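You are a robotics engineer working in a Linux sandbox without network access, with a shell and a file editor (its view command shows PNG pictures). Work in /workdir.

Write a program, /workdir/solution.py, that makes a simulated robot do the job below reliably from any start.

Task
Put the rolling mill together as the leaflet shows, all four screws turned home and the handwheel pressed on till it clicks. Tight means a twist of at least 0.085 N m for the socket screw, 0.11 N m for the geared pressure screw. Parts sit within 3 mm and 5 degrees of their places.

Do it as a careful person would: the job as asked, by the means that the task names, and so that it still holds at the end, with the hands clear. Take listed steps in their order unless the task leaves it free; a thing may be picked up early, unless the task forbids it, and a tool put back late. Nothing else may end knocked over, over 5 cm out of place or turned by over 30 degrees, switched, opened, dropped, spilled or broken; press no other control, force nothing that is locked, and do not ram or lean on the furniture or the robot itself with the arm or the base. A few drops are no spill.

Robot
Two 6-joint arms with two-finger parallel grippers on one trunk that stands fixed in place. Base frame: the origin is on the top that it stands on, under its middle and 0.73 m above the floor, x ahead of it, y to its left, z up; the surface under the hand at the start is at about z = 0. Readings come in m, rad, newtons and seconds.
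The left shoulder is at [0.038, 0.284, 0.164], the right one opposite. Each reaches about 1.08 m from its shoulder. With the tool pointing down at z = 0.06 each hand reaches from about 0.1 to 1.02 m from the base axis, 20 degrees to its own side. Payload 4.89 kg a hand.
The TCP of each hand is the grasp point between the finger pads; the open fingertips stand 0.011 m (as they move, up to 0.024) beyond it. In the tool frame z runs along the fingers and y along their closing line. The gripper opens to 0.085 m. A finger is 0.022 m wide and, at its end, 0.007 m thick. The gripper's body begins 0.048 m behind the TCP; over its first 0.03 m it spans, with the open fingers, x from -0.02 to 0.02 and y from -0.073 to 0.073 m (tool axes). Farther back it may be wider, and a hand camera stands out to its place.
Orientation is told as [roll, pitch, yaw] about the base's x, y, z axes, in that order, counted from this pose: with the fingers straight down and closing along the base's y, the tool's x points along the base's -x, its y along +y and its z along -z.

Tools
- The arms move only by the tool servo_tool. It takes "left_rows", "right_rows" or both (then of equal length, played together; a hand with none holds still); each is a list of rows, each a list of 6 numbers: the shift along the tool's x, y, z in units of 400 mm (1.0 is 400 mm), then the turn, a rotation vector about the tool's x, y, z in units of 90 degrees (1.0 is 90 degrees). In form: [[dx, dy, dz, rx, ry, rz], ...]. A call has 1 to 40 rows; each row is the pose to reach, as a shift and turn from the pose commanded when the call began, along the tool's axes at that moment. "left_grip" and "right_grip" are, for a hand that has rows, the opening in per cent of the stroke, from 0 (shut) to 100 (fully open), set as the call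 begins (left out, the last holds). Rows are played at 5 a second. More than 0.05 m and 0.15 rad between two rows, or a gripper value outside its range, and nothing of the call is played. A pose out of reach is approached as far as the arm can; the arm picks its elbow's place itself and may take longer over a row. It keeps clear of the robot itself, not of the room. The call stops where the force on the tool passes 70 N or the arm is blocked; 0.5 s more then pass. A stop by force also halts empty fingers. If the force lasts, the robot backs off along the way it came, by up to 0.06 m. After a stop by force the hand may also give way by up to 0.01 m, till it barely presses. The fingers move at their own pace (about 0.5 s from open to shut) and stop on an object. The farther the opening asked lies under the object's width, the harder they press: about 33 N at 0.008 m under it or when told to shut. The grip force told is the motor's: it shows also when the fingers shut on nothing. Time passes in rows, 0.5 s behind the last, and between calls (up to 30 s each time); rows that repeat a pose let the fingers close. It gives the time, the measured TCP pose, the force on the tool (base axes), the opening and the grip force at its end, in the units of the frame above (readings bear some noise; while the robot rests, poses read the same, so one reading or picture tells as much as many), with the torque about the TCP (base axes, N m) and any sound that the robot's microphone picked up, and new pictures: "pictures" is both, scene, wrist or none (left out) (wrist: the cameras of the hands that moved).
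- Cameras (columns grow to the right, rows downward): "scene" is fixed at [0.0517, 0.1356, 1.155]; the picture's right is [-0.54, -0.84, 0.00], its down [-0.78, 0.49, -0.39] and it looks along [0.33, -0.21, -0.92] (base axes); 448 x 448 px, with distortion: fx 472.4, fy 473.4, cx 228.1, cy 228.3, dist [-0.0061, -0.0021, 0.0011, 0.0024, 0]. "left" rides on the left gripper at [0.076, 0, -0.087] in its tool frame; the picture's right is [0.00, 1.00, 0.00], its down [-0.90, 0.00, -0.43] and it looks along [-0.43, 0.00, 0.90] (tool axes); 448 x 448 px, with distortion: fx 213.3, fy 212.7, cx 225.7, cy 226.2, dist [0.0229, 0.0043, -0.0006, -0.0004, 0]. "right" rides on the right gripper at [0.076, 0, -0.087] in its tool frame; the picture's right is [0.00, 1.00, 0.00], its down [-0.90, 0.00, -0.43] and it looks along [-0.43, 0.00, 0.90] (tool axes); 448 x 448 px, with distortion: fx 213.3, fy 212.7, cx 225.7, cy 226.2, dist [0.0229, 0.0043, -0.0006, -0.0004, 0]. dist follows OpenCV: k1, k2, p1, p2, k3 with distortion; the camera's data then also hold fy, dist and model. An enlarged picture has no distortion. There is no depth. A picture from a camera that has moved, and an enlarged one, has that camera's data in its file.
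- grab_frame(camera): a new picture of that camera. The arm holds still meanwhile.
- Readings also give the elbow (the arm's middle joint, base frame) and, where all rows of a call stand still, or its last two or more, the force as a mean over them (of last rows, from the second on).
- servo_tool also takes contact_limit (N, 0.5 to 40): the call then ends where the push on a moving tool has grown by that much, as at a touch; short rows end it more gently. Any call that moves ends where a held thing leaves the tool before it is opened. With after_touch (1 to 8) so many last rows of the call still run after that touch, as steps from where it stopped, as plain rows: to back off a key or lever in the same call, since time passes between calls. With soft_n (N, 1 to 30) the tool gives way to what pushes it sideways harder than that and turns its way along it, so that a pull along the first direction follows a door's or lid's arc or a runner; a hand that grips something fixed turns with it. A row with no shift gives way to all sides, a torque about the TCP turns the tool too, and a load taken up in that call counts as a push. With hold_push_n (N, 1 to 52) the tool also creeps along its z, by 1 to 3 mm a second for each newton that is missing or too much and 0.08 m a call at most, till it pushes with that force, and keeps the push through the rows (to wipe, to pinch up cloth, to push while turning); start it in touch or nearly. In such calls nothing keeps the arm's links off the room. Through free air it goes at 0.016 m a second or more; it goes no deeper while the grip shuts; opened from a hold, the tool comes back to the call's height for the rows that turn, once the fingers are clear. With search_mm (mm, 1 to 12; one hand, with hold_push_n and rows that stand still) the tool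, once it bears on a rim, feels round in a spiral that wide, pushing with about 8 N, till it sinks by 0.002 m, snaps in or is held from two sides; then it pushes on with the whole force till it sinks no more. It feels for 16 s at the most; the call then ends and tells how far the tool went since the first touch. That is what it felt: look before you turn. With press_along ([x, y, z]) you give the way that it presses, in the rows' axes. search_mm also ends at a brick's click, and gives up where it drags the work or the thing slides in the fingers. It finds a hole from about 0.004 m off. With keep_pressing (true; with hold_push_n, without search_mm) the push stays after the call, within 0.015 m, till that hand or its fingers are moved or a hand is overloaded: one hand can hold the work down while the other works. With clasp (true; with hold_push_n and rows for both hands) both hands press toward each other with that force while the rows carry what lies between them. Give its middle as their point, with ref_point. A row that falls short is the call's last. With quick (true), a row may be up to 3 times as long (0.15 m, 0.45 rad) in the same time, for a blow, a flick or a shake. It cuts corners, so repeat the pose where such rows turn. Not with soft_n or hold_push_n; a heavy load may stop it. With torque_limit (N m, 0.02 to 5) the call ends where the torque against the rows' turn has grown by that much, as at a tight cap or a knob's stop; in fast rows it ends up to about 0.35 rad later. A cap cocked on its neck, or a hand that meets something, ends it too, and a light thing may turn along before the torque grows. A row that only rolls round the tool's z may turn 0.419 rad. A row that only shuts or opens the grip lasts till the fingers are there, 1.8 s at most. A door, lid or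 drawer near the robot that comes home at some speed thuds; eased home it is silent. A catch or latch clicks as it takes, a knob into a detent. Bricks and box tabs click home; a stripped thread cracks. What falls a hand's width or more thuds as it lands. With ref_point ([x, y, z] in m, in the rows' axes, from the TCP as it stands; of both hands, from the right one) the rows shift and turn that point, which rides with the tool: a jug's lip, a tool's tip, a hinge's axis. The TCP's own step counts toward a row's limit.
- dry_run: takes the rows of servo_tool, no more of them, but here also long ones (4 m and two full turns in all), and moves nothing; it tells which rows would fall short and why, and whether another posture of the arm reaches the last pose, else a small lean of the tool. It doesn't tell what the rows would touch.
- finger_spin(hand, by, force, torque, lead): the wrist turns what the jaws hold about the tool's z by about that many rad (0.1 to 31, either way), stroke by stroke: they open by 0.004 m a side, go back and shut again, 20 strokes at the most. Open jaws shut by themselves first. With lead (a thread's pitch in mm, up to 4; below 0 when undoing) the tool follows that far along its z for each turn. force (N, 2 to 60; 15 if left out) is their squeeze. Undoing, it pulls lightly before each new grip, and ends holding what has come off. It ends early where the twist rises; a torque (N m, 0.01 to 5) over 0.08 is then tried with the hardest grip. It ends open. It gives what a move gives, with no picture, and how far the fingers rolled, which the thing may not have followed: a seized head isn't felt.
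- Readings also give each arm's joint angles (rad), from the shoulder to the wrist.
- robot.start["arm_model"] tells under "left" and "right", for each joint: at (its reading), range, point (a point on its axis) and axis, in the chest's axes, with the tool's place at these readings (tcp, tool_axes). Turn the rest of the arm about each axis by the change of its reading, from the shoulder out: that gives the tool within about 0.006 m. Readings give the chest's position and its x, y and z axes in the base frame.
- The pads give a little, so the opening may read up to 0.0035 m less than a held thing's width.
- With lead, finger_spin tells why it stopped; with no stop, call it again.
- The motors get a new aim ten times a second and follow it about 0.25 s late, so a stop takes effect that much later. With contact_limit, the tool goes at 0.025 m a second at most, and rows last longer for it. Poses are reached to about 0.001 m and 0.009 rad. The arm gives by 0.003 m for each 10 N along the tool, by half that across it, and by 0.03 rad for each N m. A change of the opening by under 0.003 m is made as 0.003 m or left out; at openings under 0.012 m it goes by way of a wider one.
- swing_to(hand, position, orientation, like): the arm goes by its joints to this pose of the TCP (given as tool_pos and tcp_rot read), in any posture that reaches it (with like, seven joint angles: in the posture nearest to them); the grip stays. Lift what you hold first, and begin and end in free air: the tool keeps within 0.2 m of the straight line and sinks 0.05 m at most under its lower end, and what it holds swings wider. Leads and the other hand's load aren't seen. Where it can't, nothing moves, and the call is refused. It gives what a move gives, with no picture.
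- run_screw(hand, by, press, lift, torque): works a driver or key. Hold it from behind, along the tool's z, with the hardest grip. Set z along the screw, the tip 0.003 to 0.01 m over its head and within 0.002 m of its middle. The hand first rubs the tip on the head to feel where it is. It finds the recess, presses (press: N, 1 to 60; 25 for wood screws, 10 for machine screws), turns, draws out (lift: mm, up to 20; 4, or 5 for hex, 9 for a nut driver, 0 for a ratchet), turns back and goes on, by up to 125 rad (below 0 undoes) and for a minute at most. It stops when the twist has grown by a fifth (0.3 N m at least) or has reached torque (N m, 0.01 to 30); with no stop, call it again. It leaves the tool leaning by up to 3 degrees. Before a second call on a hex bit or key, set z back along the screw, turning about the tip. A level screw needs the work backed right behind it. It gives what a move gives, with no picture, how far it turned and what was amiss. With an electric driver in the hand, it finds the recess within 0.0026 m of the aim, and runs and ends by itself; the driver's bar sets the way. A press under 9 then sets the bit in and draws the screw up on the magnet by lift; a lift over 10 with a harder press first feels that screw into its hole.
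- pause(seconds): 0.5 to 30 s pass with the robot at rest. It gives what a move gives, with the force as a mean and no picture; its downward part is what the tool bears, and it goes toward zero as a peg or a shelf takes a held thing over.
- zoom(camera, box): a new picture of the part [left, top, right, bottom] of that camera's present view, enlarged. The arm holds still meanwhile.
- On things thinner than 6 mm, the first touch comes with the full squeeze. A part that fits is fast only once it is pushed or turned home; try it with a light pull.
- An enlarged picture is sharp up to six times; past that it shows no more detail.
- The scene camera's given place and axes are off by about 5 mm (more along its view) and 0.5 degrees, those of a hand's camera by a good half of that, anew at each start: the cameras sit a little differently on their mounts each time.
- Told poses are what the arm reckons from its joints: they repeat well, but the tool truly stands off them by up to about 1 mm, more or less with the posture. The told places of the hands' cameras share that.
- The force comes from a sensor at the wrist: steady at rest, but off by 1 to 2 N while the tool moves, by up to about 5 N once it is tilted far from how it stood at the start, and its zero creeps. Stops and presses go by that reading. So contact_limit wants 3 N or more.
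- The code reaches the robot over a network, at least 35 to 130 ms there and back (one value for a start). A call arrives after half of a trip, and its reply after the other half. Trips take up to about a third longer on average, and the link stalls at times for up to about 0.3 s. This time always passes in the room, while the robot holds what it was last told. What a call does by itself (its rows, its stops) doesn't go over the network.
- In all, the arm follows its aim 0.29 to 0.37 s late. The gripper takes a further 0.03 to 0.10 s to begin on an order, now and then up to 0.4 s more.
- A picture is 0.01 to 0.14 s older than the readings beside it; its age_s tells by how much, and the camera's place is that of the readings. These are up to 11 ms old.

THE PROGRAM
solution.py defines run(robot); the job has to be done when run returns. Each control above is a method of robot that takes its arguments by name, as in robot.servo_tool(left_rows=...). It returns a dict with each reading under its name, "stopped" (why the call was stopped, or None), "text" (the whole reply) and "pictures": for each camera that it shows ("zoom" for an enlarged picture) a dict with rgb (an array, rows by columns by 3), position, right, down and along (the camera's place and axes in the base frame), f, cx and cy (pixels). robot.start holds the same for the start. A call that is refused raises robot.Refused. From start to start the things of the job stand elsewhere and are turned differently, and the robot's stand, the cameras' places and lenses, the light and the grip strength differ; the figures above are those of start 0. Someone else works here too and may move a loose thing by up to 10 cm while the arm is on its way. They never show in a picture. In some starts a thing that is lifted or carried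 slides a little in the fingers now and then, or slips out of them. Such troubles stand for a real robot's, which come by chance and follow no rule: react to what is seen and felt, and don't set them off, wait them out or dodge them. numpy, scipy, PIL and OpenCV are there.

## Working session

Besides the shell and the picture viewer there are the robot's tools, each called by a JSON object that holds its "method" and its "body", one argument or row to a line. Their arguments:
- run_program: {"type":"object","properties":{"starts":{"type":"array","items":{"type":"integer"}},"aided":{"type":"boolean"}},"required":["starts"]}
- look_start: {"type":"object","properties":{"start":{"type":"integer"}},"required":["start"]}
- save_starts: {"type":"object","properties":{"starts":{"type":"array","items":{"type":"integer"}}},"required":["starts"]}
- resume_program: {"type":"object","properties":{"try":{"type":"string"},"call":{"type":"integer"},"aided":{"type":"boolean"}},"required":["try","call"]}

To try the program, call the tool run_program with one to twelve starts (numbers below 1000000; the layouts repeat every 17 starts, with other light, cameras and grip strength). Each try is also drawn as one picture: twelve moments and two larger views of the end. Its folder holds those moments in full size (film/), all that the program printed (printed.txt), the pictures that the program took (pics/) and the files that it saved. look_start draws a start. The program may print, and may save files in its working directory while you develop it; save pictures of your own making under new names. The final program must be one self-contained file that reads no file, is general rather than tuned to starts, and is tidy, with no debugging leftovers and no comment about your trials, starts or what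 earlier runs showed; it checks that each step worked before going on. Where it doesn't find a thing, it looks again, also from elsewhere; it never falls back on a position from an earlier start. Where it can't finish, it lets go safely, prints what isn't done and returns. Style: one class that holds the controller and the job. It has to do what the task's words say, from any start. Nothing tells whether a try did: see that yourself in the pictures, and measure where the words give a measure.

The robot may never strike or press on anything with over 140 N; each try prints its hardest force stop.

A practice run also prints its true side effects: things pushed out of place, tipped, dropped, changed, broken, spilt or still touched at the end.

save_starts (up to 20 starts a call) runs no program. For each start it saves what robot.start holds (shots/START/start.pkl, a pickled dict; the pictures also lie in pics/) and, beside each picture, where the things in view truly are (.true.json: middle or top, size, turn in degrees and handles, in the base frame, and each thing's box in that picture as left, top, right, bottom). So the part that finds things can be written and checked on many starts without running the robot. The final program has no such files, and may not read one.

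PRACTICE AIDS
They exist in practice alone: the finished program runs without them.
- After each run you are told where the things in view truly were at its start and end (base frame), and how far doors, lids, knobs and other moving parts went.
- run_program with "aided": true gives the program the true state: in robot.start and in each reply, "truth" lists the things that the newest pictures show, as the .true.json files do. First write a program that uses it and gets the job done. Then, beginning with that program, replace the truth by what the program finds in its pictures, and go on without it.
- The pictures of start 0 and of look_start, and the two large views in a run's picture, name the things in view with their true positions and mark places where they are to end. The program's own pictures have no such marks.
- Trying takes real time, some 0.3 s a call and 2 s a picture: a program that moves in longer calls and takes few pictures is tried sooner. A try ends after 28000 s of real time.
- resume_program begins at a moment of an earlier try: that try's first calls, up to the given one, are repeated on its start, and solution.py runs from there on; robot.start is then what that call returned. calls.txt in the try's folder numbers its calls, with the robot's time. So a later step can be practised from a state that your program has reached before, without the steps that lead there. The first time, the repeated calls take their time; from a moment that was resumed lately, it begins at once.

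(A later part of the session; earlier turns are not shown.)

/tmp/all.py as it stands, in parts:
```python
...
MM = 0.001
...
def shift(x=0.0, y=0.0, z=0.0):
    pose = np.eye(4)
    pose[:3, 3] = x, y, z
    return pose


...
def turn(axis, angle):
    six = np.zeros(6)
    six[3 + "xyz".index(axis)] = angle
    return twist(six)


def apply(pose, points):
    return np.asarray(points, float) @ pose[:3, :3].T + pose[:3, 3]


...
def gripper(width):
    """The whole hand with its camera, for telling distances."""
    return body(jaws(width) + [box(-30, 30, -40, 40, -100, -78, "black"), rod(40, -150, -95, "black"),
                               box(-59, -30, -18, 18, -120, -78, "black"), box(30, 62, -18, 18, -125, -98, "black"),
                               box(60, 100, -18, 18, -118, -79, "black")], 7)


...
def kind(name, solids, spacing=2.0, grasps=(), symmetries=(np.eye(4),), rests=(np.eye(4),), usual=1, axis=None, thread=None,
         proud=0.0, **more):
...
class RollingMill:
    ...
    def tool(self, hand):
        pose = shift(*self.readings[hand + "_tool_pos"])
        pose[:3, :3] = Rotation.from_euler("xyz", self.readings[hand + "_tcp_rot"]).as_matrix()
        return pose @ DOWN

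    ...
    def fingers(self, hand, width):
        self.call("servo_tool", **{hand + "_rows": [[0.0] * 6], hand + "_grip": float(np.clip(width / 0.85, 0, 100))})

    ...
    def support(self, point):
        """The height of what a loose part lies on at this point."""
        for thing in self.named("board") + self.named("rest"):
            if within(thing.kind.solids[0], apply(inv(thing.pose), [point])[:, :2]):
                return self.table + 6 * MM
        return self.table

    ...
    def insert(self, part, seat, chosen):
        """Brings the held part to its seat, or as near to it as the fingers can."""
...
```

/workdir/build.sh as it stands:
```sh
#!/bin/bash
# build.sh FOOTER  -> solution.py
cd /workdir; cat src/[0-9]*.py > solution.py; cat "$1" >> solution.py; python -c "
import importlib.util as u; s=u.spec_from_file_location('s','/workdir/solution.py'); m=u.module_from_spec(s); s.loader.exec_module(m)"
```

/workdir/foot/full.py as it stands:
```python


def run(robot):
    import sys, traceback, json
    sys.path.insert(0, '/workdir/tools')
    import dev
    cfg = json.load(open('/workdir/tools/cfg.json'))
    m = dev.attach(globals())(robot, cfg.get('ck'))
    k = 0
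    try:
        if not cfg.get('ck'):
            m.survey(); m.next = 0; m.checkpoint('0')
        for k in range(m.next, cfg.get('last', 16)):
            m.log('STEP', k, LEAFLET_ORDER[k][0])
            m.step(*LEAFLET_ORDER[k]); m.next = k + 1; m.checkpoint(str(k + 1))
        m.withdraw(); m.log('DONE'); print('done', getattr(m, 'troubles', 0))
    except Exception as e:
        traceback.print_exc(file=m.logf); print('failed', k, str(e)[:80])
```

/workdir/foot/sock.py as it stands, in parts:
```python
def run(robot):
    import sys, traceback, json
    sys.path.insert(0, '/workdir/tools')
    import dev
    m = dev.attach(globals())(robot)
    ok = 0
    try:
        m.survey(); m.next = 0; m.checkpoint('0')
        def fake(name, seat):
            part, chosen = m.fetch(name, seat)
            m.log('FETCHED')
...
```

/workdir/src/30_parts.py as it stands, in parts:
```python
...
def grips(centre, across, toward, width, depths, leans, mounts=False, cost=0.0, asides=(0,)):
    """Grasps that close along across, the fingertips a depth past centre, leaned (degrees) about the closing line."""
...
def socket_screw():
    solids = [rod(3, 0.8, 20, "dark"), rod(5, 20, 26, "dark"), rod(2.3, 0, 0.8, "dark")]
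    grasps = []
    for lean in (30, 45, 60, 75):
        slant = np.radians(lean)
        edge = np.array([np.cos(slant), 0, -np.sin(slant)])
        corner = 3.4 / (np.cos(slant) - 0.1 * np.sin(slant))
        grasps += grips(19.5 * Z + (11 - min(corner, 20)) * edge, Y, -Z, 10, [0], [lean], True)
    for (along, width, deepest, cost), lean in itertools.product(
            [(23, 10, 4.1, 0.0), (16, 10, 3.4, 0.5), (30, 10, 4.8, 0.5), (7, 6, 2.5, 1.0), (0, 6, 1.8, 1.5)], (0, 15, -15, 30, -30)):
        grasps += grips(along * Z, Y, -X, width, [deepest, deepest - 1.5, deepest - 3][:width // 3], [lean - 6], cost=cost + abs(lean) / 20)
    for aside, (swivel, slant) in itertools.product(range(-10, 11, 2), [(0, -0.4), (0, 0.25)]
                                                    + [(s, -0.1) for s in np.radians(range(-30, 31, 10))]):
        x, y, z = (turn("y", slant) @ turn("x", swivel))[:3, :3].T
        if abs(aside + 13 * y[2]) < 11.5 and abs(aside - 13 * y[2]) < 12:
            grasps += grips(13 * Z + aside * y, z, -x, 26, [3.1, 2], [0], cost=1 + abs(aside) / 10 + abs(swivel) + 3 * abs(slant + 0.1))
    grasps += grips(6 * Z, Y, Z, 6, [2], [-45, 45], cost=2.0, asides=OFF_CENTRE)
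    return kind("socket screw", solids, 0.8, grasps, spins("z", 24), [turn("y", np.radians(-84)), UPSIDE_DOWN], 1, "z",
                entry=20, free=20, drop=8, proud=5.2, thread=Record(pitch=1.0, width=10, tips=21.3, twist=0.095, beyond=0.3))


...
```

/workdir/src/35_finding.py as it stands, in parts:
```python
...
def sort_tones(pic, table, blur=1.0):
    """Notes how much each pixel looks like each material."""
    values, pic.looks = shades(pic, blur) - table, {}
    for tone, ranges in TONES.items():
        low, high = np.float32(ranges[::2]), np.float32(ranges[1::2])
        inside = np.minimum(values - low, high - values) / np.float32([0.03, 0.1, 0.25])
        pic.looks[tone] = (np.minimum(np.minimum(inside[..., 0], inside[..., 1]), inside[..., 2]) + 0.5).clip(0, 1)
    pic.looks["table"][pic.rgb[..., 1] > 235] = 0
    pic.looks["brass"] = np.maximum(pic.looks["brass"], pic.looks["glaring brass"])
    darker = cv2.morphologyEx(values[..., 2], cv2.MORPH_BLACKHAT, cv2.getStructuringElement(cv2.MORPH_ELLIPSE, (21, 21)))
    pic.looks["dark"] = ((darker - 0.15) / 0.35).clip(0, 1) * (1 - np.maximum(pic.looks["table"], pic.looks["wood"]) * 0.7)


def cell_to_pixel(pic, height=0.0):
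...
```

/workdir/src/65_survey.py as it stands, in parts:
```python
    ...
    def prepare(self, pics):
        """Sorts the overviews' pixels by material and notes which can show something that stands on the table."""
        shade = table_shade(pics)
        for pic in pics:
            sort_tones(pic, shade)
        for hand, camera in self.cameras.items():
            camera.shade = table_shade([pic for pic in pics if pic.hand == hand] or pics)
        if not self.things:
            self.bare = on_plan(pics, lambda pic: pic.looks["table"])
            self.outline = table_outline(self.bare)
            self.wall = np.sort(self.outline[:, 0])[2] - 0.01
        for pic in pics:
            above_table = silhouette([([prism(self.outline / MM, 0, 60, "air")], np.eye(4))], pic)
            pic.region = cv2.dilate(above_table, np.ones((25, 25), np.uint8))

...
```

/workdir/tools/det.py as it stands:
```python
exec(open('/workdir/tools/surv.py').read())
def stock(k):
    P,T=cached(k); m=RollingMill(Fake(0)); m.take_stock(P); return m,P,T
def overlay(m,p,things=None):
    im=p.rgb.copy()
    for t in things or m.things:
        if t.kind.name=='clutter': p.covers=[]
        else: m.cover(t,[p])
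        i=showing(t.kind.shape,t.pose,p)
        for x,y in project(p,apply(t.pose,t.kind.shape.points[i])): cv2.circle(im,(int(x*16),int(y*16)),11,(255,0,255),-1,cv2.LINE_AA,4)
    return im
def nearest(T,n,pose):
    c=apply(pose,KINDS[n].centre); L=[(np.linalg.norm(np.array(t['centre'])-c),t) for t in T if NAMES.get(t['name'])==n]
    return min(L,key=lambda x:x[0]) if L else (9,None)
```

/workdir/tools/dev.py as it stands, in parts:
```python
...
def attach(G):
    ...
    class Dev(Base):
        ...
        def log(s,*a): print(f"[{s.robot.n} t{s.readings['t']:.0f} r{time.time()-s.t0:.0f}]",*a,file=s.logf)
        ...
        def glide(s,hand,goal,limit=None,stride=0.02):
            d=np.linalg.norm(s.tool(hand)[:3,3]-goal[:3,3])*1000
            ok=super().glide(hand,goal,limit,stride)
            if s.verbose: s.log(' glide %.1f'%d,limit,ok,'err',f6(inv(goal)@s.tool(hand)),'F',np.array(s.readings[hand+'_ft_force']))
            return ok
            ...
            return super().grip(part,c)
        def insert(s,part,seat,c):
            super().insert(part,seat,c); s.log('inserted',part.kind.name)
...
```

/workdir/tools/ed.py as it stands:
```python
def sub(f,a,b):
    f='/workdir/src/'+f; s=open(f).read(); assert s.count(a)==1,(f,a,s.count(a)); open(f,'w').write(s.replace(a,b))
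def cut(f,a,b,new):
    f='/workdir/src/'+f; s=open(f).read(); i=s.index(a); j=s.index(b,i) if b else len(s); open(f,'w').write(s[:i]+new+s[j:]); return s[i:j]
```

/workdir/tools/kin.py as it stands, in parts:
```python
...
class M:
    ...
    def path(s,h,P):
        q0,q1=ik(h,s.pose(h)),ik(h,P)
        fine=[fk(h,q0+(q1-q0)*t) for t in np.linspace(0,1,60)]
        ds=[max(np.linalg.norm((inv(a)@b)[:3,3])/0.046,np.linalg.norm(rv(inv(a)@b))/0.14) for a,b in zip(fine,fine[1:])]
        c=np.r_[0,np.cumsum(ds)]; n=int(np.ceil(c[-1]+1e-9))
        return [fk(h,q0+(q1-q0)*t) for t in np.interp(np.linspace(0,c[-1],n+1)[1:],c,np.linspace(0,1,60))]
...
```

```bash
cd /workdir && cat tools/ed.py && ls runs | tr '\n' ' ' | sed 's/_start/:/g' | cut -c1-1500 && cat > /tmp/e1.py <<'E'
import sys; sys.path.insert(0,'/workdir/tools')
from ed import *
sub('35_finding','''    pic.looks["dark"] = ((darker - 0.15) / 0.35).clip(0, 1) * (1 - np.maximum(pic.looks["table"], pic.looks["wood"]) * 0.7)
''','''    pic.looks["dark"] = ((darker - 0.15) / 0.35).clip(0, 1) * (1 - np.maximum(pic.looks["table"], pic.looks["wood"]) * 0.7)
    pic.looks = {tone: np.float16(layer) for tone, layer in pic.looks.items()}
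''')
sub('65_survey','[2] - 0.01','[2] - 0.004')
cut('30_parts','    for lean in (30, 45, 60, 75):','    for (along, width, deepest','''    for lean, along in ((30, 21.6), (45, 23.3), (60, 26.0), (75, 29.0)):
        corner = np.array([-1.45 - 0.1 * along, 0, along])
        grasps += grips(corner + 11 * apply(turn("y", np.radians(lean)), X), Y, -Z, 10, [0], [lean], True)
''')
sub('30_parts','entry=20, free=20, drop=8, proud=5.2','entry=20, free=20, drop=14.5, proud=5.2')
E
python /tmp/e1.py; sed -n '/^def socket_screw/,/^def geared/p' src/30_parts.py | head -12
```

```text
def sub(f,a,b):
    f='/workdir/src/'+f; s=open(f).read(); assert s.count(a)==1,(f,a,s.count(a)); open(f,'w').write(s.replace(a,b))
def cut(f,a,b,new):
    f='/workdir/src/'+f; s=open(f).read(); i=s.index(a); j=s.index(b,i) if b else len(s); open(f,'w').write(s[:i]+new+s[j:]); return s[i:j]
002:13 003:0 004:0 005:0 006:1 006:11 006:2 006:4 007:0 008:0 009:0 010:0 011:0 012:0 013:0 014:0 015:0 016:0 017:0 018:0 019:0 020:0 021:0 022:0 022:1 022:2 022:3 022:4 022:5 022:6 022:7 022:8 023:10 023:11 023:12 023:13 023:14 023:15 023:16 023:9 024:17 024:22 024:25 024:27 025:17 025:25 025:27 026:27 027:18 027:19 027:20 027:21 027:23 027:24 027:26 027:28 028:18 028:19 028:20 028:21 028:23 028:24 028:26 028:28 029:25 030:17 030:19 030:21 030:24 031:17 031:19 031:25 031:27 032:13 032:17 032:18 032:19 032:21 032:23 032:25 032:27 
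def socket_screw():
    solids = [rod(3, 0.8, 20, "dark"), rod(5, 20, 26, "dark"), rod(2.3, 0, 0.8, "dark")]
    grasps = []
    for lean in (30, 45, 60, 75):
        slant = np.radians(lean)
        edge = np.array([np.cos(slant), 0, -np.sin(slant)])
        corner = 3.4 / (np.cos(slant) - 0.1 * np.sin(slant))
        grasps += grips(19.5 * Z + (11 - min(corner, 20)) * edge, Y, -Z, 10, [0], [lean], True)
    for (along, width, deepest, cost), lean in itertools.product(
            [(23, 10, 4.1, 0.0), (16, 10, 3.4, 0.5), (30, 10, 4.8, 0.5), (7, 6, 2.5, 1.0), (0, 6, 1.8, 1.5)], (0, 15, -15, 30, -30)):
        grasps += grips(along * Z, Y, -X, width, [deepest, deepest - 1.5, deepest - 3][:width // 3], [lean - 6], cost=cost + abs(lean) / 20)
    for aside, (swivel, slant) in itertools.product(range(-10, 11, 2), [(0, -0.4), (0, 0.25)]Traceback (most recent call last):
  File "/tmp/e1.py", line 3, in <module>
    sub('35_finding','''    pic.looks["dark"] = ((darker - 0.15) / 0.35).clip(0, 1) * (1 - np.maximum(pic.looks["table"], pic.looks["wood"]) * 0.7)
    ~~~^^^^^^^^^^^^^^^^^^^^^^^^^^^^^^^^^^^^^^^^^^^^^^^^^^^^^^^^^^^^^^^^^^^^^^^^^^^^^^^^^^^^^^^^^^^^^^^^^^^^^^^^^^^^^^^^^^^^^^^^^^^^^^^^^^^^^^^^^^^^
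    ''','''    pic.looks["dark"] = ((darker - 0.15) / 0.35).clip(0, 1) * (1 - np.maximum(pic.looks["table"], pic.looks["wood"]) * 0.7)
    ^^^^^^^^^^^^^^^^^^^^^^^^^^^^^^^^^^^^^^^^^^^^^^^^^^^^^^^^^^^^^^^^^^^^^^^^^^^^^^^^^^^^^^^^^^^^^^^^^^^^^^^^^^^^^^^^^^^^^^^^^^^^^^^^^^
        pic.looks = {tone: np.float16(layer) for tone, layer in pic.looks.items()}
        ^^^^^^^^^^^^^^^^^^^^^^^^^^^^^^^^^^^^^^^^^^^^^^^^^^^^^^^^^^^^^^^^^^^^^^^^^^
    ''')
    ^^^^
  File "/workdir/tools/ed.py", line 2, in sub
    f='/workdir/src/'+f; s=open(f).read(); assert s.count(a)==1,(f,a,s.count(a)); open(f,'w').write(s.replace(a,b))
                           ~~~~^^^
FileNotFoundError: [Errno 2] No such file or directory: '/workdir/src/35_finding'
```

```bash
cd /workdir && cp -r src /tmp/src_032 && sed -i "s#f='/workdir/src/'+f;#f='/workdir/src/'+f.replace('.py','')+'.py';#" tools/ed.py && cat >> /tmp/e1.py <<'E'
sub('30_parts','[3.1, 2], [0], cost=1 + abs(aside)','[3.1, 2], [0], cost=2.5 + abs(aside)')
sub('70_handle','''    def grip(self, part, chosen):
''','''    def feel_ground(self, hand, tool, opening):
        """Touches what lies close under the fingertips and comes back as high over it as was meant; returns the shift."""
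        tips, correction = apply(tool, gripper(opening).points), np.eye(4)
        room = min((tip[2] - self.support(tip) for tip in tips if tip[2] < self.table + 0.012), default=1.0)
        if room < 0.005:
            if not self.glide(hand, shift(z=-room - 0.003) @ tool, 3, 0.001):
                correction = shift(z=np.clip(self.tool(hand)[2, 3] + room - tool[2, 3], -3 * MM, MM))
            self.glide(hand, correction @ tool)
        return correction

    def grip(self, part, chosen):
''')
sub('70_handle','''        if arrived:
            self.fingers(hand, 0)
''','''        if arrived and part.kind.name == "socket screw":
            correction = self.feel_ground(hand, tool, chosen.opening)
            tool, part.pose = correction @ tool, correction @ part.pose
        if arrived:
            self.fingers(hand, 0)
''')
E
python /tmp/e1.py && python - <<'E'
s=open('/workdir/tools/dev.py').read()
s=s.replace("        def insert(s,part,seat,c):","        def feel_ground(s,hand,tool,opening):\n            r=super().feel_ground(hand,tool,opening); s.log('GROUND %.2f'%(r[2,3]*1000)); return r\n        def insert(s,part,seat,c):")
open('/workdir/tools/dev.py','w').write(s)
E
cat tools/mock2.sh; ./build.sh foot/full.py; cat tools/cfg.json; time bash tools/mock2.sh 3 1 4 6
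```

```text
export OMP_NUM_THREADS=1 OPENBLAS_NUM_THREADS=1 OPENCV_FOR_THREADS_NUM=1; A=(); B=(); i=0
for k in "$@"; do if ((i++%2)); then B+=($k); else A+=($k); fi; done
python /workdir/tools/mock.py ${A[@]} > /tmp/o1 2>&1 & python /workdir/tools/mock.py ${B[@]} > /tmp/o2 2>&1; wait; cat /tmp/o1 /tmp/o2 | sort -n -s
{}
1 45s t653 bea:r bea:r lon:r sad:r sad:r*r sho:r blo:r*r blo:r*r gua:r bri:r*r soc:r soc:<the fingers find no hold on the socket screw>[458, -612, 4] gea:r gea:r tee:r whe:r
3 51s t701 bea:r bea:<the fingers find no hold on the bearing>[680, 253, 9] lon:r sad:r sad:r sho:r blo:r blo:r gua:l bri:l*l soc:l soc:l*l gea:l gea:r tee:l whe:r
4 63s t602 bea:r bea:r lon:r sad:r sad:r*r sho:r blo:r blo:r gua:r bri:l soc:<the fingers find no hold on the socket screw>[514, -402, 4] soc:<the fingers find no hold on the socket screw>[487, -397, 4] gea:r gea:l tee:r*l whe:r
6 48s t815 bea:l bea:l*r*r lon:l sad:l sad:r sho:l blo:l blo:r*r gua:r bri:r*r soc:r soc:l*l gea:r gea:r tee:r whe:r
real	1m55.251s
user	3m27.425s
sys	0m1.340s
```

```bash
cd /workdir && cat tools/plantest.py | head -40; cat tools/spot.py; python tools/spot.py 3:680:253:120 1:458:-612:70 4:500:-400:70
```

```text
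exec(open('/workdir/tools/det.py').read())
def scene(k):
    L,wall,bare,outline=pickle.load(open(f'/tmp/st{k}.pkl','rb')); T=pickle.load(open(f'/tmp/sv{k}.pkl','rb'))[1]
    m=RollingMill(Fake(k)); m.wall,m.bare,m.outline=wall,bare,outline
    for n,p,st in L:
        if isinstance(n,tuple): m.add(clutter(*n),p,st); continue
        if n in NEEDED and nearest(T,n,p)[0]>0.02: continue
        m.add(KINDS[n],p,st)
    for t in T:
        n=NAMES.get(t['name'])
        if n in NEEDED and all(norm(middle(o)-t['centre'])>0.02 for o in m.named(n)):
            m.add(KINDS[n],shift(*t['centre'])@turn('z',np.radians(t['yaw']+90))@shift(*-KINDS[n].centre),'loose')
    m.frame=m.named('frame')[0]
    for h in HANDS: m.aims[h]=PARKING[h][0]
    m.cameras['right'].frame=m.frame.pose
    return m,T
if __name__=='__main__':
  for k in map(int,sys.argv[1:]):
    m,T=scene(k); out=[]; t0=time.time()
    for name,seat in LEAFLET_ORDER:
        plans=[(m.plan(p,seat),p) for p in m.named(name,'loose')]
        c,part=min(plans,key=lambda p:p[0].cost if p[0] else 99); tag=''
        if c is None:
            c=m.detour(part,seat); tag='*'
        out.append(name[:3]+tag+(f'{c.hand[0]}{c.cost:.1f}' if c else f' NONE{(middle(part)*1000).round().astype(int).tolist()}'))
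        if c: m.cameras[c.hand].frame=m.frame.pose
        part.state,part.seat='mounted',seat; m.set_frame(m.frame.pose)
    print(k,'%.0fs'%(time.time()-t0),' '.join(out),flush=True)
exec(open('/workdir/tools/det.py').read())
# spot.py k:x:y ...   raw crops of the survey pictures round a place
rows=[]
for a in sys.argv[1:]:
    k,x,y,*h=a.split(':'); P,T=cached(int(k)); c=np.array([float(x),float(y),8])/1000; ims=[]; h=int(h[0]) if h else 70
    for p in sorted(P,key=lambda p:norm(p.pose[:3,3]-c))[:2]:
        u,v=project(p,c); s=160/h
        ims.append(cv2.warpAffine(p.rgb,np.float32([[s,0,(h-u)*s],[0,s,(h-v)*s]]),(320,320),flags=cv2.INTER_CUBIC))
    cv2.putText(ims[0],a,(2,14),0,0.5,(255,255,0),1,cv2.LINE_AA); rows.append(np.hstack(ims))
while len(rows)%2: rows.append(rows[0]*0)
Image.fromarray(np.vstack([np.hstack(rows[i:i+2]) for i in range(0,len(rows),2)])).save('/tmp/m.png')
```

View /tmp/m.png

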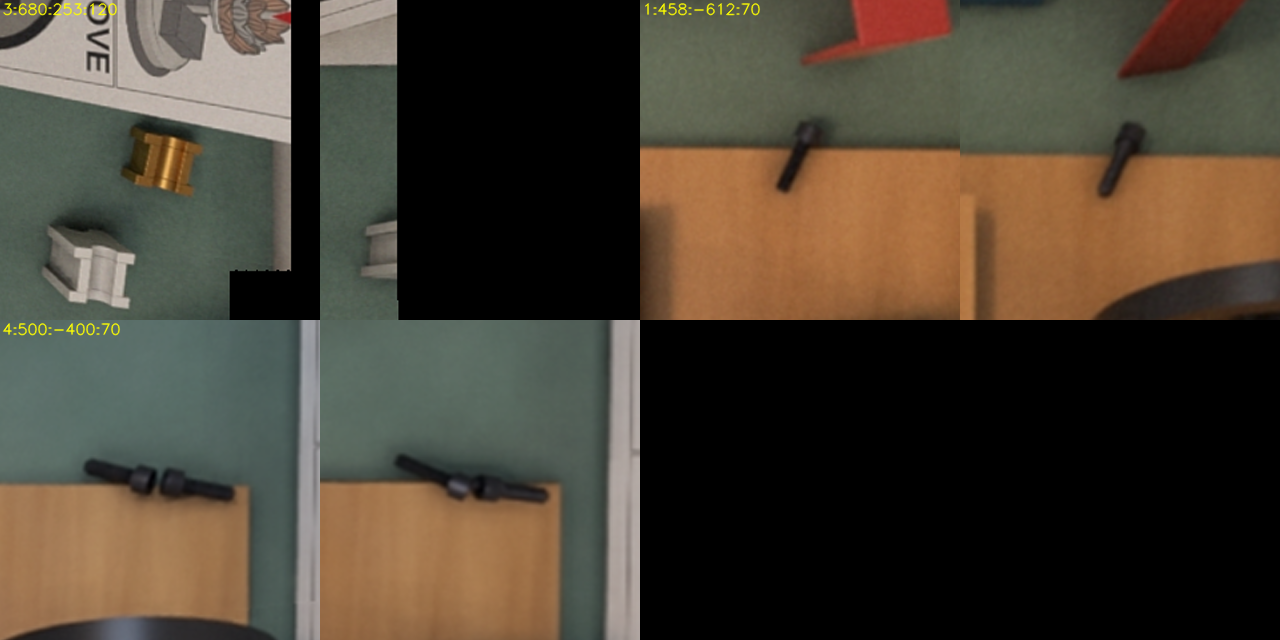

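```bash
cd /workdir && sed -i 's/m.wall,m.bare,m.outline=wall,bare,outline/m.wall,m.bare,m.outline=wall+0.006,bare,outline/' tools/plantest.py && cat tools/why.py && python tools/mock.py 3 & cd /workdir; sleep 1; python tools/why.py 3:bearing:680:253; wait
```

```text
__name__='x'; exec(open('/workdir/tools/plantest.py').read())
import collections
def limit(m,part,hand,tool,w):
    q=joints(hand,tool,0.04)
    if q is None: return -1,'ik'
    sp=posture(hand,q)[1]; mv=gather([(gripper(round(w)),tool)]); R=[(m.wall-sp[:,0].max()-ARM_RADIUS,'arm-wall'),(sp[:,2].min()-ARM_RADIUS,'arm-table'),(m.wall-mv.points[:,0].max(),'wall'),(mv.points[:,2].min()+.001,'table')]
    for n,b in [('trunk',TRUNK)]+[(t.kind.name,gather([(t.kind.bulk,t.pose)])) for t in m.things if t is not part]:
        R+=[(distances(b,sp).min()-ARM_RADIUS,'arm-'+n),(gap(mv,b,0.01),n)]
    return min(R)
for a in sys.argv[1:]:
    k,n,x,y=a.split(':'); m,T=scene(int(k)); part=min((t for t in m.things if t.kind.name.startswith(n)),key=lambda t:norm(middle(t)[:2]*1000-[float(x),float(y)]))
    for name,seat in LEAFLET_ORDER:
        if name==part.kind.name: 
            o=[t for t in m.named(name,'loose') if t is not part]
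            if o: o[0].state,o[0].seat='mounted',seat
            break
        p=m.named(name,'loose')[0]; p.state,p.seat='mounted',seat
    m.set_frame(m.frame.pose); R=[]; pose=levelled(part.kind,part.pose)
    for h in HANDS:
        for g in part.kind.grasps:
            for s in part.kind.symmetries:
                tool=pose@s@g.pose
                if tool[2,2]<-0.3 and joints(h,tool,0.1) is not None and apply(tool, gripper(g.width).points)[:, 2].min() > 0.9 * MM:
                    if len(R)>1500: break
                    r=min(limit(m,part,h,tool@shift(z=-d),g.width+7) for d in (0,0.04,0.1)); R.append((round(r[0]*1000,1),r[1],h[0],tool[:3,2].round(2).tolist(),g.width))
    print(a,len(R),'yaw %.0f'%np.degrees(heading(part.pose)),collections.Counter(r[1] for r in R).most_common(4)); 
    for r in sorted(R,reverse=True)[:3]: print('   ',r)
3:bearing:680:253 184 yaw 167 [('leaflet', 106), ('arm-leaflet', 56), ('arm-wall', 10), ('ik', 10)]
    (np.float64(5.0), 'leaflet', 'l', [0.0, 0.0, -1.0], 34)
    (np.float64(5.0), 'leaflet', 'l', [0.0, 0.0, -1.0], 34)
    (np.float64(5.0), 'leaflet', 'l', [0.0, 0.0, -1.0], 34)
3 51s t739 bea:r bea:l*r lon:r sad:r sad:r sho:r blo:r blo:r gua:l bri:l*l soc:l soc:l*l gea:l gea:r tee:l whe:r
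```

```bash
cd /workdir && ./build.sh foot/full.py
```

```text
(no output)
```

{"method": "run_program", "body": {
  "starts": [35,37,38,40],
  "aided": true
}}

```text
start 35: the program ran to its end; ended at 1546 s after 1037 calls; force stops 0; side effects: none; picture: runs/033_start35/film.png
truly, at the start (base frame, m): bronze bearing middle [0.481, -0.404, 0.009], turned -176.0 degrees; bronze bearing middle [0.467, -0.323, 0.009], turned 108.0 degrees; white nylon saddle middle [0.452, -0.197, 0.019], turned 108.0 degrees; white nylon saddle middle [0.695, -0.239, 0.019], turned -116.0 degrees; black pressure block middle [0.273, -0.42, 0.009], turned -162.0 degrees; black pressure block middle [0.162, -0.53, 0.009], turned -102.0 degrees; long roller middle [0.198, -0.24, 0.031], turned 154.0 degrees; short roller middle [0.268, -0.262, 0.031], turned 154.0 degrees; red gear guard middle [0.468, -0.547, 0.059], turned -170.0 degrees; blue bridge middle [0.303, -0.654, 0.034], turned -117.0 degrees; geared tee handle middle [0.416, -0.877, 0.025], turned -180.0 degrees; socket screw middle [0.458, -0.609, 0.008], turned 44.0 degrees; socket screw middle [0.198, -0.85, 0.004], turned -103.0 degrees; geared pressure screw middle [0.165, -0.641, 0.021], turned -103.0 degrees; geared pressure screw middle [0.24, -0.537, 0.021], turned 149.0 degrees; black handwheel middle [0.481, -0.68, 0.053], turned 0.0 degrees
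truly, at the end (base frame, m): bronze bearing middle [0.378, -0.527, 0.057], turned 90.0 degrees; bronze bearing middle [0.378, -0.432, 0.057], turned 90.0 degrees; white nylon saddle middle [0.378, -0.432, 0.085], turned 90.0 degrees; white nylon saddle middle [0.378, -0.527, 0.085], turned -90.0 degrees; black pressure block middle [0.378, -0.433, 0.112], turned -90.0 degrees; black pressure block middle [0.378, -0.527, 0.112], turned -90.0 degrees; long roller middle [0.378, -0.484, 0.066], turned -180.0 degrees; short roller middle [0.378, -0.474, 0.103], turned 0.0 degrees; red gear guard middle [0.378, -0.41, 0.071], turned -90.0 degrees; blue bridge middle [0.378, -0.48, 0.147], turned 90.0 degrees; geared tee handle middle [0.378, -0.48, 0.172], turned 90.0 degrees; socket screw middle [0.353, -0.433, 0.132], turned -6.0 degrees; geared pressure screw middle [0.378, -0.433, 0.143], turned -44.0 degrees; geared pressure screw middle [0.378, -0.527, 0.143], turned 151.0 degrees; black handwheel middle [0.378, -0.554, 0.066], turned -180.0 degrees; yellow hex key middle [0.478, -0.827, 0.064], turned -91.0 degrees
done 4

start 37: the program ran to its end; ended at 1685 s after 1122 calls; force stops 0; side effects: none; picture: runs/033_start37/film.png
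truly, at the start (base frame, m): bronze bearing middle [0.406, 0.19, 0.009], turned 77.0 degrees; bronze bearing middle [0.675, 0.253, 0.009], turned 77.0 degrees; white nylon saddle middle [0.626, 0.195, 0.019], turned -97.0 degrees; white nylon saddle middle [0.467, 0.158, 0.019], turned 60.0 degrees; black pressure block middle [0.501, -0.088, 0.009], turned 0.0 degrees; black pressure block middle [0.317, 0.111, 0.009], turned 166.0 degrees; long roller middle [0.145, 0.075, 0.031], turned 156.0 degrees; short roller middle [0.215, 0.056, 0.031], turned 156.0 degrees; red gear guard middle [0.326, 0.217, 0.059], turned -8.0 degrees; blue bridge middle [0.233, -0.194, 0.02], turned 57.0 degrees; geared tee handle middle [0.318, -0.402, 0.027], turned -132.0 degrees; socket screw middle [0.126, -0.23, 0.004], turned -119.0 degrees; geared pressure screw middle [0.399, -0.469, 0.021], turned -5.0 degrees; geared pressure screw middle [0.445, -0.334, 0.027], turned 41.0 degrees; black handwheel middle [0.481, -0.28, 0.053], turned 0.0 degrees; yellow hex key middle [0.477, -0.425, 0.064], turned -90.0 degrees
truly, at the end (base frame, m): bronze bearing middle [0.378, -0.032, 0.057], turned -90.0 degrees; bronze bearing middle [0.378, -0.127, 0.057], turned -90.0 degrees; white nylon saddle middle [0.378, -0.127, 0.085], turned -90.0 degrees; white nylon saddle middle [0.378, -0.032, 0.085], turned -90.0 degrees; black pressure block middle [0.378, -0.127, 0.112], turned -90.0 degrees; black pressure block middle [0.378, -0.033, 0.112], turned 90.0 degrees; long roller middle [0.378, -0.084, 0.066], turned -180.0 degrees; short roller middle [0.378, -0.074, 0.103], turned -180.0 degrees; red gear guard middle [0.379, -0.009, 0.071], turned -90.0 degrees; blue bridge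 middle [0.378, -0.08, 0.147], turned 90.0 degrees; geared tee handle middle [0.378, -0.079, 0.172], turned 90.0 degrees; geared pressure screw middle [0.378, -0.127, 0.143], turned 15.0 degrees; geared pressure screw middle [0.378, -0.033, 0.143], turned -46.0 degrees; black handwheel middle [0.378, -0.154, 0.066], turned -180.0 degrees; pearl thumb nut middle [0.298, 0.48, 0.121], turned -90.0 degrees; jade seed pod middle [0.298, 0.48, 0.101], turned -90.0 degrees
done 3

start 38: the program ran to its end; ended at 1555 s after 1048 calls; force stops 0; side effects: none; picture: runs/033_start38/film.png
truly, at the start (base frame, m): bronze bearing middle [0.466, 0.149, 0.009], turned -58.0 degrees; bronze bearing middle [0.571, -0.056, 0.009], turned -153.0 degrees; white nylon saddle middle [0.073, -0.062, 0.019], turned -111.0 degrees; white nylon saddle middle [0.489, 0.027, 0.019], turned -42.0 degrees; black pressure block middle [0.644, -0.042, 0.009], turned 2.0 degrees; black pressure block middle [0.579, 0.023, 0.009], turned -91.0 degrees; long roller middle [0.306, -0.037, 0.031], turned -174.0 degrees; short roller middle [0.377, -0.019, 0.031], turned -174.0 degrees; red gear guard middle [0.487, -0.178, 0.059], turned 101.0 degrees; blue bridge middle [0.224, -0.237, 0.02], turned -17.0 degrees; geared tee handle middle [0.114, -0.542, 0.021], turned 180.0 degrees; socket screw middle [0.514, -0.408, 0.01], turned -73.0 degrees; socket screw middle [0.486, -0.402, 0.007], turned 67.0 degrees; geared pressure screw middle [0.235, -0.382, 0.021], turned -101.0 degrees; geared pressure screw middle [0.459, -0.556, 0.027], turned 108.0 degrees; black handwheel middle [0.481, -0.48, 0.053], turned 0.0 degrees
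truly, at the end (base frame, m): bronze bearing middle [0.378, -0.232, 0.057], turned -90.0 degrees; bronze bearing middle [0.379, -0.327, 0.057], turned -90.0 degrees; white nylon saddle middle [0.378, -0.327, 0.085], turned 90.0 degrees; white nylon saddle middle [0.378, -0.232, 0.085], turned 90.0 degrees; black pressure block middle [0.378, -0.327, 0.112], turned 90.0 degrees; black pressure block middle [0.378, -0.233, 0.112], turned -90.0 degrees; long roller middle [0.379, -0.284, 0.066], turned -180.0 degrees; short roller middle [0.378, -0.274, 0.103], turned -180.0 degrees; red gear guard middle [0.379, -0.209, 0.071], turned -90.0 degrees; blue bridge middle [0.378, -0.28, 0.147], turned -90.0 degrees; geared tee handle middle [0.378, -0.28, 0.172], turned -90.0 degrees; socket screw middle [0.353, -0.233, 0.132], turned -14.0 degrees; socket screw middle [0.403, -0.327, 0.132], turned -61.0 degrees; geared pressure screw middle [0.378, -0.327, 0.143], turned -33.0 degrees; geared pressure screw middle [0.378, -0.233, 0.143], turned 63.0 degrees; black handwheel middle [0.379, -0.354, 0.066], turned -180.0 degrees
done 3

start 40: the program ran to its end; ended at 1648 s after 1132 calls; force stops 0; side effects: none; picture: runs/033_start40/film.png
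truly, at the start (base frame, m): bronze bearing middle [0.39, -0.127, 0.009], turned -31.0 degrees; bronze bearing middle [0.544, -0.046, 0.009], turned -16.0 degrees; white nylon saddle middle [0.623, -0.13, 0.019], turned -134.0 degrees; white nylon saddle middle [0.509, -0.265, 0.019], turned 17.0 degrees; long roller middle [0.223, -0.146, 0.031], turned 174.0 degrees; short roller middle [0.295, -0.143, 0.031], turned 174.0 degrees; red gear guard middle [0.451, -0.196, 0.059], turned -129.0 degrees; blue bridge middle [0.18, -0.622, 0.02], turned -154.0 degrees; geared tee handle middle [0.332, -0.756, 0.027], turned -126.0 degrees; socket screw middle [0.187, -0.394, 0.004], turned 153.0 degrees; socket screw middle [0.282, -0.634, 0.01], turned -112.0 degrees; geared pressure screw middle [0.195, -0.742, 0.021], turned -75.0 degrees; geared pressure screw middle [0.475, -0.507, 0.027], turned -64.0 degrees; black handwheel middle [0.481, -0.58, 0.053], turned 0.0 degrees; lotus leaflet middle [0.617, 0.22, 0.133], turned -90.0 degrees; yellow hex key middle [0.479, -0.726, 0.064], turned -90.0 degrees
truly, at the end (base frame, m): bronze bearing middle [0.378, -0.427, 0.057], turned -90.0 degrees; bronze bearing middle [0.378, -0.333, 0.057], turned -89.0 degrees; white nylon saddle middle [0.378, -0.427, 0.085], turned -90.0 degrees; white nylon saddle middle [0.378, -0.333, 0.085], turned 90.0 degrees; red gear guard middle [0.378, -0.31, 0.071], turned -90.0 degrees; geared tee handle middle [0.332, -0.756, 0.027], turned -126.0 degrees; socket screw middle [0.165, -0.394, 0.004], turned 81.0 degrees; geared pressure screw middle [0.195, -0.742, 0.021], turned -75.0 degrees; roller rest middle [0.259, -0.149, 0.016], turned -96.0 degrees; mill parts board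 middle [0.391, -0.635, 0.023], turned -90.0 degrees; scrap tray middle [0.308, 0.042, 0.012], turned -90.0 degrees; rolling mill leaflet middle [0.642, -0.4, 0.133], turned -90.0 degrees
failed 11 the fingers find no hold on the socket screw
```

```bash
cd /workdir && for s in 35 37 38 40; do echo == $s; grep -E "TROUBLE|SEARCH|GROUND|DONE" runs/033_start$s/log.txt | cut -c1-150; grep -E "height" runs/033_start$s/log.txt | awk '{$1="";$2="";$3="";$4="";print}' | sed 's/true off.*//' | tr -s ' ' | tr '\n' ';' | cut -c1-700; echo; done
```

```text
== 35
[117 t133 r264] TROUBLE the fingers missed the bearing
[125 t144 r279] TROUBLE the bearing is not where it was
[126 t148 r281] SEARCH bearing [ 481.02 -403.66    9.57] true off [-21.02 -70.34  -0.57]
[515 t672 r992] GROUND 0.18
[636 t885 r1277] GROUND 0.64
[639 t890 r1282] TROUBLE the fingers missed the socket screw
[658 t918 r1320] GROUND -0.11
[679 t955 r1360] GROUND 0.18
[970 t1478 r2056] TROUBLE the wheel slipped out
[971 t1480 r2058] SEARCH wheel [ 485.96 -681.59   90.38] true off [  0.04  -0.41 -37.38]
[1037 t1546 r2173] DONE
 bearing [0.45 0.62] ; bearing [0.77 0.59] ; long roller [-0.21 0.5 ] ; saddle [1.2 0.69] ; saddle [0.72 0.69] ; short roller [0.33 0.62] ; block [0.35 0.64] ; block [0.4 0.76] ; guard [0.36 0.72] ; bridge [0.89 0.68] ; socket screw [4.36 0.56] ; socket screw [4.91 0.45] ; socket screw [-1.13 0.43] ; socket screw [3.27 0.65] ; socket screw [5.18 0.38] ; socket screw [-1.13 0.41] ; geared screw [7.96 0.72] ; geared screw [7.18 0.68] ; geared screw [-0.45 0.67] ; geared screw [7.48 0.71] ; geared screw [7.12 0.7 ] ; geared screw [-0.23 0.69] ; tee [1.68 0.65] ; wheel [1.5 0.7] ; wheel [-0.03 0.65] ;

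== 37
[307 t398 r637] TROUBLE the block slipped out
[308 t400 r639] SEARCH block [486.99 -78.88 218.81] true off [  24.01  -45.12 -209.81]
[403 t531 r813] TROUBLE the block slipped out
[404 t533 r815] SEARCH block [458.68  99.33  56.19] true off [ -1.68 -32.33 -47.19]
[465 t615 r918] TROUBLE the block slipped out
[466 t617 r920] SEARCH block [458.3   98.97 154.75] true off [   0.7     0.03 -138.75]
[648 t866 r1222] GROUND 0.43
[731 t1018 r1420] GROUND 0.77
[751 t1051 r1459] GROUND 0.36
[1122 t1685 r2338] DONE
 bearing [0.78 0.65] ; bearing [0.17 0.66] ; long roller [-0.21 0.57] ; saddle [1.03 0.76] ; saddle [0.86 0.73] ; short roller [0.42 0.63] ; block [1.19 0.65] ; block [0.39 0.72] ; guard [1.15 0.61] ; bridge [0.88 0.71] ; socket screw [5.56 0.5 ] ; socket screw [4.71 0.45] ; socket screw [-1.33 0.43] ; socket screw [2.63 0.57] ; socket screw [4.55 0.44] ; socket screw [-1.15 0.45] ; geared screw [7.5 0.76] ; geared screw [7.13 0.68] ; geared screw [-0.25 0.7 ] ; geared screw [7.48 0.77] ; geared screw [7.12 0.83] ; geared screw [0.22 0.84] ; tee [2.18 0.64] ; wheel [1.02 0.66] ; wheel [-1.49 0.66] ;

== 38
[88 t96 r211] TROUBLE the fingers missed the bearing
[96 t107 r226] TROUBLE the bearing is not where it was
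[97 t111 r228] SEARCH bearing [466.57 149.19   8.6 ] true off [11.43 53.81  0.4 ]
[162 t182 r337] TROUBLE the bearing slipped out
[163 t184 r339] SEARCH bearing [571.93 -55.91  48.51] true off [  7.07   2.91 -39.51]
[519 t659 r980] GROUND -0.34
[544 t703 r1020] GROUND 1.00
[634 t860 r1226] GROUND -0.73
[1048 t1555 r2129] DONE
 bearing [1.51 0.59] ; bearing [1. 0.61] ; long roller [0.32 0.6 ] ; saddle [1.5 0.67] ; saddle [1.01 0.56] ; short roller [1.44 0.59] ; block [0.3 0.61] ; block [0.84 0.71] ; guard [1.67 0.65] ; bridge [0.44 0.67] ; socket screw [5.21 0.48] ; socket screw [5.73 0.34] ; socket screw [0.98 0.37] ; socket screw [5.64 0.59] ; socket screw [5.91 0.49] ; socket screw [0.23 0.43] ; geared screw [7.43 0.77] ; geared screw [6.99 0.77] ; geared screw [-0.2 0.79] ; geared screw [7.3 0.66] ; geared screw [7.65 0.73] ; geared screw [0.58 0.68] ; tee [1.58 0.59] ; wheel [1.02 0.7 ] ; wheel [-1.82 0.66] ;

== 40
[87 t97 r218] TROUBLE the bearing slipped out
[88 t99 r220] SEARCH bearing [540.84 -67.12 221.01] true off [ 128.16   -4.88 -212.01]
[201 t247 r420] TROUBLE the fingers missed the bearing
[208 t258 r433] TROUBLE the bearing is not where it was
[209 t261 r435] SEARCH bearing [439.96 -40.85   8.53] true off [-46.96 -55.15   0.47]
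[254 t306 r501] TROUBLE the bearing slipped out
[255 t308 r503] SEARCH bearing [393.49 -95.89  48.93] true off [  2.51   5.89 -39.93]
[509 t649 r948] TROUBLE the block slipped out
[510 t651 r950] SEARCH block [ 428.95 -386.65  175.03] true off [  62.05   27.65 -166.03]
[590 t783 r1132] TROUBLE the block slipped out
[591 t785 r1134] SEARCH block [538.86 -99.45 147.93] true off [  10.14  -51.55 -131.93]
[851 t1112 r1543] GROUND 1.00
[949 t1274 r1760] GROUND -0.10
[952 t1278 r1764] TROUBLE the fingers missed the socket screw
[964 t1297 r1788] GROUND -0.27
[967 t1301 r1791] TROUBLE the fingers missed the socket screw
[1011 t1392 r1896] TROUBLE the fingers find no hold on the socket screw
[1032 t1434 r1946] TROUBLE the fingers find no hold on the socket screw
[1057 t1487 r2005] TROUBLE the fingers find no hold on the socket screw
[1082 t1540 r2069] TROUBLE the fingers find no hold on the socket screw
[1107 t1593 r2133] TROUBLE the fingers find no hold on the socket screw
[1132 t1648 r2203] TROUBLE the fingers find no hold on the socket screw
 bearing [0.31 0.62] ; bearing [0.55 0.62] ; long roller [-1.44 0.59] ; saddle [0.58 0.7 ] ; saddle [0.98 0.65] ; short roller [-0.51 0.66] ; block [0.34 0.67] ; block [0.68 0.72] ; guard [0.04 0.7 ] ; bridge [1.02 0.71] ; socket screw [8.44 0.18] ; socket screw [4.29 0.17] ; socket screw [2.5 0.48] ; socket screw [5.22 0.12] ; socket screw [0.84 0.35] ;
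```

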